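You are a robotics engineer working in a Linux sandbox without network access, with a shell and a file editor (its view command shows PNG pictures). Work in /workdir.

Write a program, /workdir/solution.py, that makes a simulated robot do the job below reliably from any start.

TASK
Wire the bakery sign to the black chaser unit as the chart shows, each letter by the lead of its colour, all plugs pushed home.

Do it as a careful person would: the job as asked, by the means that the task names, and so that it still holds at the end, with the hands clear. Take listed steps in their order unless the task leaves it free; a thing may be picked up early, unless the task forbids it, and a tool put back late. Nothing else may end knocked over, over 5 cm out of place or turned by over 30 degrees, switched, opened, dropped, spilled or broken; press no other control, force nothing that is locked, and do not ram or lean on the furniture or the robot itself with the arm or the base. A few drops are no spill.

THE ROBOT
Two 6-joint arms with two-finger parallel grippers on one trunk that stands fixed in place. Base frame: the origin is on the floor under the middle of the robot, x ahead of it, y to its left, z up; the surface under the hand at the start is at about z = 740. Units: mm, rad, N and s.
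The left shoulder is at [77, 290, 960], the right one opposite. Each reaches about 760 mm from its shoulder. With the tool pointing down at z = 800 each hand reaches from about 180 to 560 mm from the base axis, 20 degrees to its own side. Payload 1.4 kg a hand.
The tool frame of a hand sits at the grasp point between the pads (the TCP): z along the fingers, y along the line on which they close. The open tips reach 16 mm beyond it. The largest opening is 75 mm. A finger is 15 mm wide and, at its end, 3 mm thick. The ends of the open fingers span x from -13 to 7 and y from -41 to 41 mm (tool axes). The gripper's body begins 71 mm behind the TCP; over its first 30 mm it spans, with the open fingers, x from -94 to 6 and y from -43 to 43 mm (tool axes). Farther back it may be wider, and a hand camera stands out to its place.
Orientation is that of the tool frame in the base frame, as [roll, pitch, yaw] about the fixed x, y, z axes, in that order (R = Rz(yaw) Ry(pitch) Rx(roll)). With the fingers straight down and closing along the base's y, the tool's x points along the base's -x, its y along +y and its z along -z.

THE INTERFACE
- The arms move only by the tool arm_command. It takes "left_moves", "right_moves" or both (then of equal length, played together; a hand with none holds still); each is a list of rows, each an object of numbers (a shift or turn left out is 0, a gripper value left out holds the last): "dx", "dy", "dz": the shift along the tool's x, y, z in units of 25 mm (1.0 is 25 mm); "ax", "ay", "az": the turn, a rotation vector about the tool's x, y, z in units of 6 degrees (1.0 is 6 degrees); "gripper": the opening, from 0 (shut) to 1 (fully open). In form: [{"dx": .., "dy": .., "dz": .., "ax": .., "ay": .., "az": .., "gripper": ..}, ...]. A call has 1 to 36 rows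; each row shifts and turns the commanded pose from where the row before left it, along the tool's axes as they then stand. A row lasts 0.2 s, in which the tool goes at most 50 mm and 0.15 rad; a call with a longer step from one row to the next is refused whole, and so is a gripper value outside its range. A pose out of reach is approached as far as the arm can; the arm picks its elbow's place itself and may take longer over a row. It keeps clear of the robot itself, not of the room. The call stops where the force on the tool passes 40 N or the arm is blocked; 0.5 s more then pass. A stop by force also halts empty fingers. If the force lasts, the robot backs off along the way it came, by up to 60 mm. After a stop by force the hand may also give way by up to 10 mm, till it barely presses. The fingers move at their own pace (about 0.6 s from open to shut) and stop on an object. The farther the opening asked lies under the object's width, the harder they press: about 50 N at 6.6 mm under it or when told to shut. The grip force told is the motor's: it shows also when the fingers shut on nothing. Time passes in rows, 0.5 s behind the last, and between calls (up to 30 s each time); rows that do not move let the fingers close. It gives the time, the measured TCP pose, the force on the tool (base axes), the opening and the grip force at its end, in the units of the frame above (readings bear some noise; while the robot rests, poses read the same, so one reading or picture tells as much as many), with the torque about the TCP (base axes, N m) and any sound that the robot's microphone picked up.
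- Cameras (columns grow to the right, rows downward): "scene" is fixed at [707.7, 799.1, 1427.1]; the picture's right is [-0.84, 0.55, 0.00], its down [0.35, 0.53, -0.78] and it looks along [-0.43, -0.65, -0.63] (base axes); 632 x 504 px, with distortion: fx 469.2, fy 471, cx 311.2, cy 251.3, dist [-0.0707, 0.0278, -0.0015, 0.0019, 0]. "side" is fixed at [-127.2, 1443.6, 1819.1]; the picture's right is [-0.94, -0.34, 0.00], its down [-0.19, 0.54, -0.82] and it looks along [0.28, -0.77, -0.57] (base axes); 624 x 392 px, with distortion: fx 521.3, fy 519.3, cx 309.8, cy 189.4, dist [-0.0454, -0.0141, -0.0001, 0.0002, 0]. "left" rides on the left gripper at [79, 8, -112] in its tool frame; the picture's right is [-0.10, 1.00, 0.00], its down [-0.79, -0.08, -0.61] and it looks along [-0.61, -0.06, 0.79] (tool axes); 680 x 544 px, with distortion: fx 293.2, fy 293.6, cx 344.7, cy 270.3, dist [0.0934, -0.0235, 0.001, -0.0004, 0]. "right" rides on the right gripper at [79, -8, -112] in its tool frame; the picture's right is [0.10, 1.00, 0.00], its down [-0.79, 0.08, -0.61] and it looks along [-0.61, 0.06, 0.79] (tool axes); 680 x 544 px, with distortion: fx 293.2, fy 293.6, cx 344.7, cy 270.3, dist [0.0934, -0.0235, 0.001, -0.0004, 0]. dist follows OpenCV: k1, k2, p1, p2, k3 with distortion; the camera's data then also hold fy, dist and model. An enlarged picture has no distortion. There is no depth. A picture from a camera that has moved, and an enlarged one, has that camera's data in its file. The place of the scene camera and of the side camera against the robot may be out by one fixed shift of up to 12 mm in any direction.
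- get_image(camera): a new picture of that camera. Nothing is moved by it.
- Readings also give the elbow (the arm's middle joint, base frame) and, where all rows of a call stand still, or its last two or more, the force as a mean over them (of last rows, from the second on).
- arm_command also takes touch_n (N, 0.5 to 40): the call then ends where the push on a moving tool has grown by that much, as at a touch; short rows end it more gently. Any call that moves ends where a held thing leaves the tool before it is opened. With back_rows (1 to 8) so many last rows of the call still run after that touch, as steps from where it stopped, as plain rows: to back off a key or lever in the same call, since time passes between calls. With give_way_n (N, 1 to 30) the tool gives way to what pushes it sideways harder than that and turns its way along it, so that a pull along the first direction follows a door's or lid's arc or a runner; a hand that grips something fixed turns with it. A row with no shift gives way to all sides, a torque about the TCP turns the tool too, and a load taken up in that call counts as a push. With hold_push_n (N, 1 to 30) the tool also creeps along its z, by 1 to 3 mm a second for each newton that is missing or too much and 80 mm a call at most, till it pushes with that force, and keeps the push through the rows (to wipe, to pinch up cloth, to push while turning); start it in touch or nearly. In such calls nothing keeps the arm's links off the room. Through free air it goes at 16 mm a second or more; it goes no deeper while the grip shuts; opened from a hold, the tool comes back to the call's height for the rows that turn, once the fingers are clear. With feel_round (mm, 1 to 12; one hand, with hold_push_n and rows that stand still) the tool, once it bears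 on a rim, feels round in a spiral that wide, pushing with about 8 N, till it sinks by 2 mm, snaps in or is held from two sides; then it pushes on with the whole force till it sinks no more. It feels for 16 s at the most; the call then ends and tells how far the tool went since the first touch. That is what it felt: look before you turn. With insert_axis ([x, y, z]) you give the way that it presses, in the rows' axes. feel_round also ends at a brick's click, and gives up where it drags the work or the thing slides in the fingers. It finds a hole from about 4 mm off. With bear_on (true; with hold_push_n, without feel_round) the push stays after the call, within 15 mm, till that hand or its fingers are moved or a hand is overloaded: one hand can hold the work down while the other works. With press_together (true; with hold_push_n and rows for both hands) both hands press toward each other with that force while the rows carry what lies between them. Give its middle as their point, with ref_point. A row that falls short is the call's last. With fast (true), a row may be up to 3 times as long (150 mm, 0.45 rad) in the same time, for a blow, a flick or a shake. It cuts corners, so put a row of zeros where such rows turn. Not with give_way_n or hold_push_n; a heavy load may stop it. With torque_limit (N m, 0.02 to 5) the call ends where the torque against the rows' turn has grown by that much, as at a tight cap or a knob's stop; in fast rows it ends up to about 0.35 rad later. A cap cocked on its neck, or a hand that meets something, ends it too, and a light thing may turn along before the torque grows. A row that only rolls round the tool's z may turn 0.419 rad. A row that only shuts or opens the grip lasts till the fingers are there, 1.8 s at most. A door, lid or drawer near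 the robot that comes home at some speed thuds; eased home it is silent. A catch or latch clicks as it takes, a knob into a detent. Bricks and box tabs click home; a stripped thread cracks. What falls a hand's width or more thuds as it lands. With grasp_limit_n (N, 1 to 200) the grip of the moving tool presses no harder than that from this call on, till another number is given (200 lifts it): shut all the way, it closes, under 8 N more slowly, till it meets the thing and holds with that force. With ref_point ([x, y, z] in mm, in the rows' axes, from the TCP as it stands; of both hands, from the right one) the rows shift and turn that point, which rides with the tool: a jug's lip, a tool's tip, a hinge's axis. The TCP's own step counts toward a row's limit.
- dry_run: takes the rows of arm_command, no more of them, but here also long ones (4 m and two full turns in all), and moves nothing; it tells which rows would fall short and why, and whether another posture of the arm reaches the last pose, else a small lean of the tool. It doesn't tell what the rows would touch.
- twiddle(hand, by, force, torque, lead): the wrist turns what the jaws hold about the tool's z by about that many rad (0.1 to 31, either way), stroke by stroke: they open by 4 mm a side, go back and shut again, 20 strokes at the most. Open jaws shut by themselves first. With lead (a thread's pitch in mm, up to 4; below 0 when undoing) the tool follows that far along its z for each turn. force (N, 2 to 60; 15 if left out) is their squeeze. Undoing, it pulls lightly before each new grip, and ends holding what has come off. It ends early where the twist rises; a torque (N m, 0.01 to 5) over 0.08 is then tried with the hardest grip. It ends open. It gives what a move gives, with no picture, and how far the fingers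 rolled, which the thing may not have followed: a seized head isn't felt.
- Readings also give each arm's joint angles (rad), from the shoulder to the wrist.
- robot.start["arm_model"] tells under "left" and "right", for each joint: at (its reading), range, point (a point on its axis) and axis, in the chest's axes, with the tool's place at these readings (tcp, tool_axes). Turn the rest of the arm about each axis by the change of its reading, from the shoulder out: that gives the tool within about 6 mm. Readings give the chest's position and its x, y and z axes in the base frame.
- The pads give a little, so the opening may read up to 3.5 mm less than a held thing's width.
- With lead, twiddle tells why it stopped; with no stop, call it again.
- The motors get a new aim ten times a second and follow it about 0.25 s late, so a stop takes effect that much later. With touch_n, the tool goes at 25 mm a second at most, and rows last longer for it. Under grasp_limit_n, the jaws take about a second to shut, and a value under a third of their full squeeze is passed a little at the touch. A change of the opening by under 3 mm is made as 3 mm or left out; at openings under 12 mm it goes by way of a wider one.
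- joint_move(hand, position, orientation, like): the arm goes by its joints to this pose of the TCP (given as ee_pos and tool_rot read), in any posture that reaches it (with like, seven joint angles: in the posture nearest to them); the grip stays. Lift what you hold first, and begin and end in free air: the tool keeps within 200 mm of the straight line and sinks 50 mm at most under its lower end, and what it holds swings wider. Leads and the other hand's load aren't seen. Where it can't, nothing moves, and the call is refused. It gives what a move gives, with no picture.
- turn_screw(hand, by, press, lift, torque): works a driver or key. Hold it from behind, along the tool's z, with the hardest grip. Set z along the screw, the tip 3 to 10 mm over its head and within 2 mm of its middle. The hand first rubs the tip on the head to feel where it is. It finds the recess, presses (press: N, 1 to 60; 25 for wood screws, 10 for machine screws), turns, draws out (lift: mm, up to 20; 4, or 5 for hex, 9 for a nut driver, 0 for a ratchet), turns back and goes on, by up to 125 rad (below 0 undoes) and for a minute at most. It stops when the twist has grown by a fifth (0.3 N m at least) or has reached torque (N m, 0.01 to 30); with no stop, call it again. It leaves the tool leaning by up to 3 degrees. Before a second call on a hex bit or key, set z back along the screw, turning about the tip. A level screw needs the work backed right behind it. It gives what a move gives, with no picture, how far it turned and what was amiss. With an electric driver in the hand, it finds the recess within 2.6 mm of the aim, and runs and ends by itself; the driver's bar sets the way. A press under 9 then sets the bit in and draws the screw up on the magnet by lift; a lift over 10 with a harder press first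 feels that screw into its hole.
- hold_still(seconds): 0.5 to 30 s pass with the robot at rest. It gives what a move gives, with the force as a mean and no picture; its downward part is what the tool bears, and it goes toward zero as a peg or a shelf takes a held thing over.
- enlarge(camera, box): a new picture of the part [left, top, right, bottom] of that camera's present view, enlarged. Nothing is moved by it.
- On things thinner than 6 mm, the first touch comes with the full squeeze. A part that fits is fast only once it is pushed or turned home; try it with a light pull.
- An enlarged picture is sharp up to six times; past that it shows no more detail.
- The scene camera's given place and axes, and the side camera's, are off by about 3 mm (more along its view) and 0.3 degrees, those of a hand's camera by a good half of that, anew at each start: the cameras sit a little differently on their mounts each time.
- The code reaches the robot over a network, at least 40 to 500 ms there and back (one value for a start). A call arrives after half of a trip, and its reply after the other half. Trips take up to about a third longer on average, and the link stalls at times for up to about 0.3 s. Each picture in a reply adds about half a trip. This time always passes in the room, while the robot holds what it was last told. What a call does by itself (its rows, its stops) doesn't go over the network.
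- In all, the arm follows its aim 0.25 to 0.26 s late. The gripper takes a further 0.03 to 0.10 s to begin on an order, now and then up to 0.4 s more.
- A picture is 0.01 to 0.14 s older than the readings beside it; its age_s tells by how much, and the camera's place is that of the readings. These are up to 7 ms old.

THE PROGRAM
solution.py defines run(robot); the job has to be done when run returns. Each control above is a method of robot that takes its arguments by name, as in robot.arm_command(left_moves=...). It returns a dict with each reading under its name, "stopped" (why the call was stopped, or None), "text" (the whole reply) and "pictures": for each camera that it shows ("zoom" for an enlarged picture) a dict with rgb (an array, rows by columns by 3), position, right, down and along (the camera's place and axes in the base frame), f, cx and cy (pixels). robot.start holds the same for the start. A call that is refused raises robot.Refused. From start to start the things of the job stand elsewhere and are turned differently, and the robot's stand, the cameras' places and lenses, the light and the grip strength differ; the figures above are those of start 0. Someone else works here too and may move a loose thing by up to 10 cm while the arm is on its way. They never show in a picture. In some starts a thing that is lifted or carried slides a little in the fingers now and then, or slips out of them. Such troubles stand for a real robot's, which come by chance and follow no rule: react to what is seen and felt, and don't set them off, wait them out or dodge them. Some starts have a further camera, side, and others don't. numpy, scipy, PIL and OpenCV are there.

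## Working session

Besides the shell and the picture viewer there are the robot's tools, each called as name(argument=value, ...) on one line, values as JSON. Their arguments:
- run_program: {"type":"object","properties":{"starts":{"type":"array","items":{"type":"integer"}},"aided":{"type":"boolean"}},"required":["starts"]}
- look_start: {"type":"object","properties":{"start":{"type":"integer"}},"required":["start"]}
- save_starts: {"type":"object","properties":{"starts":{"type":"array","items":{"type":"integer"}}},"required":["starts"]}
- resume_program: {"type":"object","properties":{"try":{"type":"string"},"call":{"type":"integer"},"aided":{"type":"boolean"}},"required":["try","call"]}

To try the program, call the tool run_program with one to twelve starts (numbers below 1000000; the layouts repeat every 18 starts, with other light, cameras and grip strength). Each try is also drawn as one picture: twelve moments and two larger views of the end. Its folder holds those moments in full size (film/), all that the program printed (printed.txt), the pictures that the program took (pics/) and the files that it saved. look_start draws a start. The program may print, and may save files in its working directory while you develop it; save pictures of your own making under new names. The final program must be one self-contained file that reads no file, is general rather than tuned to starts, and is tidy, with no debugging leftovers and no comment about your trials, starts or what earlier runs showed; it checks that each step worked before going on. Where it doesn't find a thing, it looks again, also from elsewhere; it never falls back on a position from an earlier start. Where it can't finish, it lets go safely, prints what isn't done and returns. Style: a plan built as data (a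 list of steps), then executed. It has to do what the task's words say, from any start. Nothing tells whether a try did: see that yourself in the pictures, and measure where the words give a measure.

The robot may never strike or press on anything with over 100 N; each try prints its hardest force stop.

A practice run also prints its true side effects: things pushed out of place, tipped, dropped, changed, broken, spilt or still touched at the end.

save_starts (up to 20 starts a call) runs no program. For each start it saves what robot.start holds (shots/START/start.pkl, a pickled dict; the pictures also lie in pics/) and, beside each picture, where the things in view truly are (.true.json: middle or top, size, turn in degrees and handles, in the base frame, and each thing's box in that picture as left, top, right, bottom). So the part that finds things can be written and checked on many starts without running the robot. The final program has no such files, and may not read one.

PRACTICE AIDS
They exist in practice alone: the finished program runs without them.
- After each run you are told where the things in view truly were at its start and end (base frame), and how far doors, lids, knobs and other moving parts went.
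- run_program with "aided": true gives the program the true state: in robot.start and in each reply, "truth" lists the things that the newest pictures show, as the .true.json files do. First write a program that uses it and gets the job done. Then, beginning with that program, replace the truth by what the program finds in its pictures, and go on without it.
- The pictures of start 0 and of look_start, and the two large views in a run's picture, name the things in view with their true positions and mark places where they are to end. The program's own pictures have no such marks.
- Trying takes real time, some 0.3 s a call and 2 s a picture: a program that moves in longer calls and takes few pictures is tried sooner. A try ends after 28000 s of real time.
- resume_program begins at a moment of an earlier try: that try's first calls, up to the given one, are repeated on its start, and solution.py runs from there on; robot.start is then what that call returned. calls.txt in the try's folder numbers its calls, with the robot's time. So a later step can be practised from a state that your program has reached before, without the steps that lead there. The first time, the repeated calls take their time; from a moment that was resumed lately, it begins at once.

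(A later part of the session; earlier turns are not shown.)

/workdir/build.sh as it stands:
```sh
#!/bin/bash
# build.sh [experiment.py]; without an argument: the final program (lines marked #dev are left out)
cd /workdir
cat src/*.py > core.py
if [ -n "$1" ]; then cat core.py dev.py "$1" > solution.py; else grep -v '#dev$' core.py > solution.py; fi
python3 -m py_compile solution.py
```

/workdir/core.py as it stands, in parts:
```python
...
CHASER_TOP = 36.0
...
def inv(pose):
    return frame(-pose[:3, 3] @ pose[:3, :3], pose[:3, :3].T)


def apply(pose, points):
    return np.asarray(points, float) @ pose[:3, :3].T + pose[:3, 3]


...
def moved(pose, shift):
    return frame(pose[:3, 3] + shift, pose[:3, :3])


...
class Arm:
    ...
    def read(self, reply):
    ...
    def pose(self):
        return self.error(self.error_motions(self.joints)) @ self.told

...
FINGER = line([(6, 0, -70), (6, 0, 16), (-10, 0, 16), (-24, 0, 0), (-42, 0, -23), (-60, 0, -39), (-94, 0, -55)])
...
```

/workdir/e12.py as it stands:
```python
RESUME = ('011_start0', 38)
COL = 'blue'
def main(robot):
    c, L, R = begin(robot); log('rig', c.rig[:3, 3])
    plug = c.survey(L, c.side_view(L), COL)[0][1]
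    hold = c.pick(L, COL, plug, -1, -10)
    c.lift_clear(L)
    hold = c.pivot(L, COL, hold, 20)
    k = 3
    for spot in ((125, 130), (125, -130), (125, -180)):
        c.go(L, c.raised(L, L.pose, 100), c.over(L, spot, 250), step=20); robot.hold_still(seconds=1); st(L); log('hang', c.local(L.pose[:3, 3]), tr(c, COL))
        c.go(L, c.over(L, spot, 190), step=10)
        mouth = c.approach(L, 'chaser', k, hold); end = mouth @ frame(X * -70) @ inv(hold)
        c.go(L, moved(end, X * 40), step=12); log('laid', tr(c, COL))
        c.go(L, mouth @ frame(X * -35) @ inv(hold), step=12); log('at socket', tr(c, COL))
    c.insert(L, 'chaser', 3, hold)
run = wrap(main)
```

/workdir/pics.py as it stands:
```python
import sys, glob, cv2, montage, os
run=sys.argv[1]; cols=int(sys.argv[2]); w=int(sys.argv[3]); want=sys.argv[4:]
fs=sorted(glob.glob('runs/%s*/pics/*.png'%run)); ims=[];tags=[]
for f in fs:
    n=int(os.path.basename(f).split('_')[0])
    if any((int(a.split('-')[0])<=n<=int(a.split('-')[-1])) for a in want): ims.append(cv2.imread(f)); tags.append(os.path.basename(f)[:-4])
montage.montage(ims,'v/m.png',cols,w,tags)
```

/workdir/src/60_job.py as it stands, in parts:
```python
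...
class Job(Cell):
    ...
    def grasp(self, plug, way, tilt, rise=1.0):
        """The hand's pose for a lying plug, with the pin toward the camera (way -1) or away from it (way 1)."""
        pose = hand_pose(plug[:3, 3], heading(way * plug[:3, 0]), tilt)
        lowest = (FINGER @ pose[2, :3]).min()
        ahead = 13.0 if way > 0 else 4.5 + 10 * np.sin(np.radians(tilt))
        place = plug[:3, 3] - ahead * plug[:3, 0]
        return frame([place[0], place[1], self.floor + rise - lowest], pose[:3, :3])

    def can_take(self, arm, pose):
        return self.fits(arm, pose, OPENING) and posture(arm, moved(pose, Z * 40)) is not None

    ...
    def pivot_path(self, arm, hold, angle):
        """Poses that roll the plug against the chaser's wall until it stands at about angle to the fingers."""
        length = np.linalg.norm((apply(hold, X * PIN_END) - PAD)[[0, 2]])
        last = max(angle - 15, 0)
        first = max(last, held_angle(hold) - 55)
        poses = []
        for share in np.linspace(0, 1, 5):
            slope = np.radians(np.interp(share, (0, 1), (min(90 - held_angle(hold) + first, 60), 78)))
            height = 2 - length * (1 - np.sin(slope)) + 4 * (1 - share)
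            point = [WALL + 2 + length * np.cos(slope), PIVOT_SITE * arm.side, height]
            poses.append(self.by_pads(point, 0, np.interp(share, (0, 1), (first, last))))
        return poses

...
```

resume_program(try="011_start0", call=38, aided=true)

```text
start 0: the program ran to its end; ended at 104 s after 35 calls; force stops 0; side effects: bakery blue a is still touched; picture: runs/024_start0/film.png
truly, at the start (base frame, mm): green jumper lead middle [465.0, -312.0, 743.0]; green barrel plug middle [313.0, -290.0, 746.0], turned -98.0 degrees; green barrel plug middle [616.0, -333.0, 746.0], turned -98.0 degrees; red jumper lead middle [444.0, 435.0, 743.0]; red barrel plug middle [296.0, 472.0, 746.0], turned -104.0 degrees; red barrel plug middle [593.0, 399.0, 746.0], turned -104.0 degrees; yellow jumper lead middle [346.0, -350.0, 743.0]; yellow barrel plug middle [193.0, -341.0, 746.0], turned -93.0 degrees; yellow barrel plug middle [499.0, -359.0, 746.0], turned -93.0 degrees; blue jumper lead middle [483.0, 293.0, 743.0]; blue barrel plug middle [330.0, 286.0, 746.0], turned -87.0 degrees; blue barrel plug middle [636.0, 302.0, 746.0], turned -87.0 degrees; white jumper lead middle [355.0, 350.0, 743.0]; white barrel plug middle [202.0, 345.0, 746.0], turned -88.0 degrees; white barrel plug middle [508.0, 356.0, 746.0], turned -88.0 degrees; orange jumper lead middle [431.0, -240.0, 743.0]
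truly, at the end (base frame, mm): green jumper lead middle [465.0, -312.0, 743.0]; green barrel plug middle [313.0, -290.0, 746.0], turned -98.0 degrees; green barrel plug middle [616.0, -333.0, 746.0], turned -98.0 degrees; red jumper lead middle [444.0, 435.0, 743.0]; red barrel plug middle [296.0, 472.0, 746.0], turned -104.0 degrees; red barrel plug middle [593.0, 399.0, 746.0], turned -104.0 degrees; yellow jumper lead middle [346.0, -350.0, 743.0]; yellow barrel plug middle [193.0, -341.0, 746.0], turned -93.0 degrees; yellow barrel plug middle [499.0, -359.0, 746.0], turned -93.0 degrees; blue jumper lead middle [412.0, 216.0, 785.0]; blue barrel plug middle [356.0, 151.0, 792.0], turned -90.0 degrees; blue barrel plug middle [342.0, 310.0, 746.0], turned 58.0 degrees; white jumper lead middle [355.0, 350.0, 743.0]; white barrel plug middle [202.0, 345.0, 746.0], turned -88.0 degrees; white barrel plug middle [508.0, 356.0, 746.0], turned -88.0 degrees; orange jumper lead middle [431.0, -240.0, 743.0]
Traceback (most recent call last):
  File "solution.py", line 1186, in run
    try: fn(rec)
         ~~^^^^^
  File "solution.py", line 1229, in main
    hold = c.pivot(L, COL, hold, 20)
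  File "solution.py", line 1083, in pivot
    raise Trouble("the %s plug does not turn in the fingers" % colour)
<run_path>.Trouble: the blue plug does not turn in the fingers
```

```bash
cd /workdir; cut -c1-200 runs/024_start0/log.txt | head -40; python3 pics.py 024 5 380 55-999
```

```text
  38 rig [272.1  45.3 775.8]
  39 survey left blue [('0.94', 'rig [ 47.6 245.3 -29.6] h -175')] [array([ 62., 240., -30.]), array([369., 250., -30.])]
  41 close look 1.00 q 0.93 rig [ 47.2 244.6 -29.6] h -177 moved [-0.4 -0.7  0. ]
  44 shut 12.60 off [-1.5 -1.5 -0.8]
  49 in hand q 0.78 c [-0.4  0.1 11.2] g 77.7 tip [22.1  0.2 16.1] guess c [-0.6  0.  11.3] g 80.0
  54 pivoted [ 49.6 110.6   2.4] 13.00
  57 in hand q 0.88 c [-9.  -0.7 17.5] g 42.3 tip [ 6.5 -0.5 34.5] guess c [-4.4  0.1 14.1] g 20.0
  62 pivoted [ 49.6 114.1  -0.1] 13.00
  65 in hand q 0.91 c [-9.2 -0.3 17.4] g 42.2 tip [ 6.3 -0.2 34.4] guess c [-11.9  -0.7  15.4] g 20.0
  70 pivoted [ 49.2 111.3   2. ] 13.00
  73 in hand q 0.90 c [-9.4 -0.1 17.3] g 41.4 tip [ 5.8  0.  34.6] guess c [-12.1  -0.3  15.2] g 20.0
  73 Traceback (most recent call last):
  File "solution.py", line 1186, in run
    try: fn(rec)
         ~~^^^^^
  File "solution.py", line 1229, in main
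    hold = c.pivot(L, COL, hold, 20)
  File "solution.py", line 1083, in pivot
    raise Trouble("the %s plug does not turn in the fingers" % colour)
<run_path>.Trouble: the blue plug does not turn in the fingers
```

View /workdir/v/m.png

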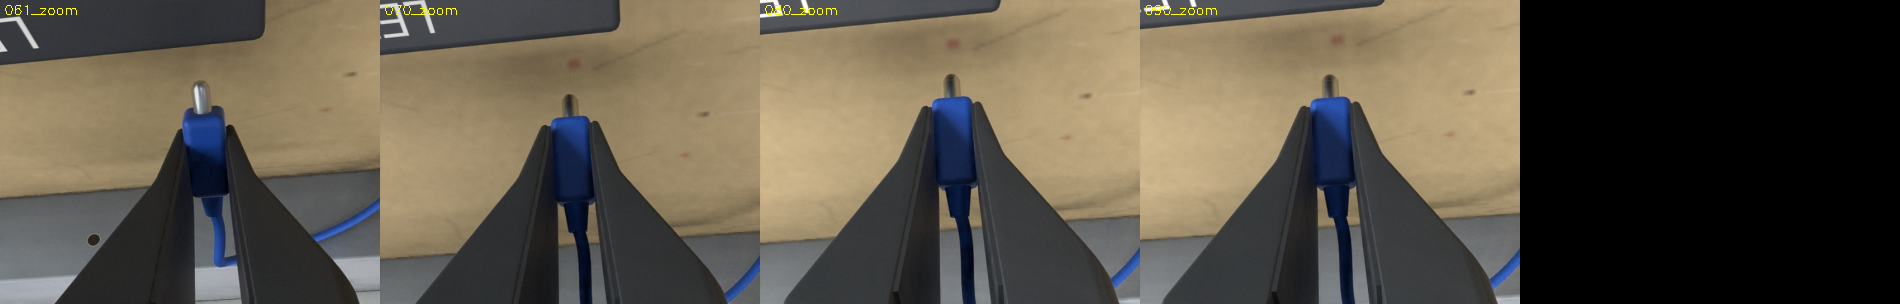

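```bash
cd /workdir; python3 - <<'EOF'
p='/workdir/src/60_job.py'; s=open(p).read()
i=s.index('        lowest = (FINGER @ pose'); j=s.index('    def can_take')
s=s[:i]+'''        pose[2, 3] = self.floor + rise - (FINGER @ pose[2, :3]).min()
        ahead = 13.0 if way > 0 else (5.5 - apply(inv(pose), plug[:3, 3])[0]) / np.cos(np.radians(tilt))
        return moved(pose, -ahead * plug[:3, 0])

'''+s[j:]
s=s.replace("            height = 2 - length * (1 - np.sin(slope)) + 4 * (1 - share)\n","            height = np.interp(share, (0, 1), (5 - CHASER_TOP, 2 - length)) + length * np.sin(slope)\n")
open(p,'w').write(s)
EOF
./build.sh e12.py
```

```text
(no output)
```

resume_program(try="011_start0", call=38, aided=true)

```text
start 0: the program ran to its end; ended at 125 s after 52 calls; force stops 0; side effects: bakery blue a is still touched; picture: runs/025_start0/film.png
truly, at the start (base frame, mm): green jumper lead middle [465.0, -312.0, 743.0]; green barrel plug middle [313.0, -290.0, 746.0], turned -98.0 degrees; green barrel plug middle [616.0, -333.0, 746.0], turned -98.0 degrees; red jumper lead middle [444.0, 435.0, 743.0]; red barrel plug middle [296.0, 472.0, 746.0], turned -104.0 degrees; red barrel plug middle [593.0, 399.0, 746.0], turned -104.0 degrees; yellow jumper lead middle [346.0, -350.0, 743.0]; yellow barrel plug middle [193.0, -341.0, 746.0], turned -93.0 degrees; yellow barrel plug middle [499.0, -359.0, 746.0], turned -93.0 degrees; blue jumper lead middle [483.0, 293.0, 743.0]; blue barrel plug middle [330.0, 286.0, 746.0], turned -87.0 degrees; blue barrel plug middle [636.0, 302.0, 746.0], turned -87.0 degrees; white jumper lead middle [355.0, 350.0, 743.0]; white barrel plug middle [202.0, 345.0, 746.0], turned -88.0 degrees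; white barrel plug middle [508.0, 356.0, 746.0], turned -88.0 degrees; orange jumper lead middle [431.0, -240.0, 743.0]
truly, at the end (base frame, mm): green jumper lead middle [465.0, -312.0, 743.0]; green barrel plug middle [313.0, -290.0, 746.0], turned -98.0 degrees; green barrel plug middle [616.0, -333.0, 746.0], turned -98.0 degrees; red jumper lead middle [444.0, 435.0, 743.0]; red barrel plug middle [296.0, 472.0, 746.0], turned -104.0 degrees; red barrel plug middle [593.0, 399.0, 746.0], turned -104.0 degrees; yellow jumper lead middle [346.0, -350.0, 743.0]; yellow barrel plug middle [193.0, -341.0, 746.0], turned -93.0 degrees; yellow barrel plug middle [499.0, -359.0, 746.0], turned -93.0 degrees; blue jumper lead middle [320.0, -68.0, 784.0]; blue barrel plug middle [287.0, 21.0, 797.0], turned -174.0 degrees; blue barrel plug middle [381.0, -194.0, 746.0], turned -153.0 degrees; white jumper lead middle [355.0, 350.0, 743.0]; white barrel plug middle [202.0, 345.0, 746.0], turned -88.0 degrees; white barrel plug middle [508.0, 356.0, 746.0], turned -88.0 degrees; orange jumper lead middle [431.0, -240.0, 743.0]
```

```bash
cd /workdir; cut -c1-200 runs/025_start0/log.txt | head -40; python3 pics.py 025 5 380 55-999
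```

```text
  38 rig [272.1  45.3 775.8]
  39 survey left blue [('0.94', 'rig [ 47.6 245.3 -29.6] h -175')] [array([ 62., 240., -30.]), array([369., 250., -30.])]
  41 close look 1.00 q 0.95 rig [ 47.2 243.8 -29.6] h -177 moved [-0.3 -1.4  0. ]
  45 shut 12.60 off [ 0.7  0.2 -0.4]
  50 in hand q 0.80 c [ 5.7 -0.1 13.4] g 83.8 tip [28.5 -0.1 15.9] guess c [ 6.2  0.  13. ] g 80.0
  55 pivoted [ 49.9 111.9   0.2] 13.00
  58 in hand q 0.83 c [-3.  -0.4 20.4] g 27.7 tip [ 7.7 -0.3 40.8] guess c [-4.3 -0.1 20.5] g 20.0
  60  left [ 334.4  199.7 1024. ] [-20.   19.8  -0.2] F [ 0.4 -1.3 -2.4] w 11.90
  61 hang [ 65.1 153.4 248.1] ['[ 82. 142. 230.] ', '[106. 112.  19.] ']
  64 laid ['[ 47. -24.  72.] ', '[128.  88. -29.] ']
  66 at socket ['[  9. -22.  30.] ', '[126.  86. -30.] ']
  68  left [ 353.   -36.  1027.8] [-48.8  20.1   0.2] F [-6.9  9.7 -7.2] w 11.90
  69 hang [ 79.4 -82.5 252. ] ['[ 88. -98. 235.] ', '[ 103. -140.   22.] ']
  72 laid ['[ 48. -25.  69.] ', '[ 121. -147.  -20.] ']
  74 at socket ['[  9. -22.  34.] ', '[ 142. -220.  -26.] ']
  76  left [ 359.   -82.7 1027.4] [-52.  28.  -0.] F [-6.8 10.7 -7.3] w 11.90
  77 hang [  84.6 -129.4  251.6] ['[  94. -147.  236.] ', '[ 123. -160.   23.] ']
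  80 laid ['[ 45. -27.  68.] ', '[ 118. -152.  -25.] ']
  82 at socket ['[  9. -23.  32.] ', '[ 105. -240.  -29.] ']
  88 ref land [1.3 4.9 0.5]
  89 ref push [ 1.5  4.8 -0.5] [ 3.1 -2.   6.9]
  90 ref light [0.9 4.7 0.5] [2.3 0.  2.6]
```

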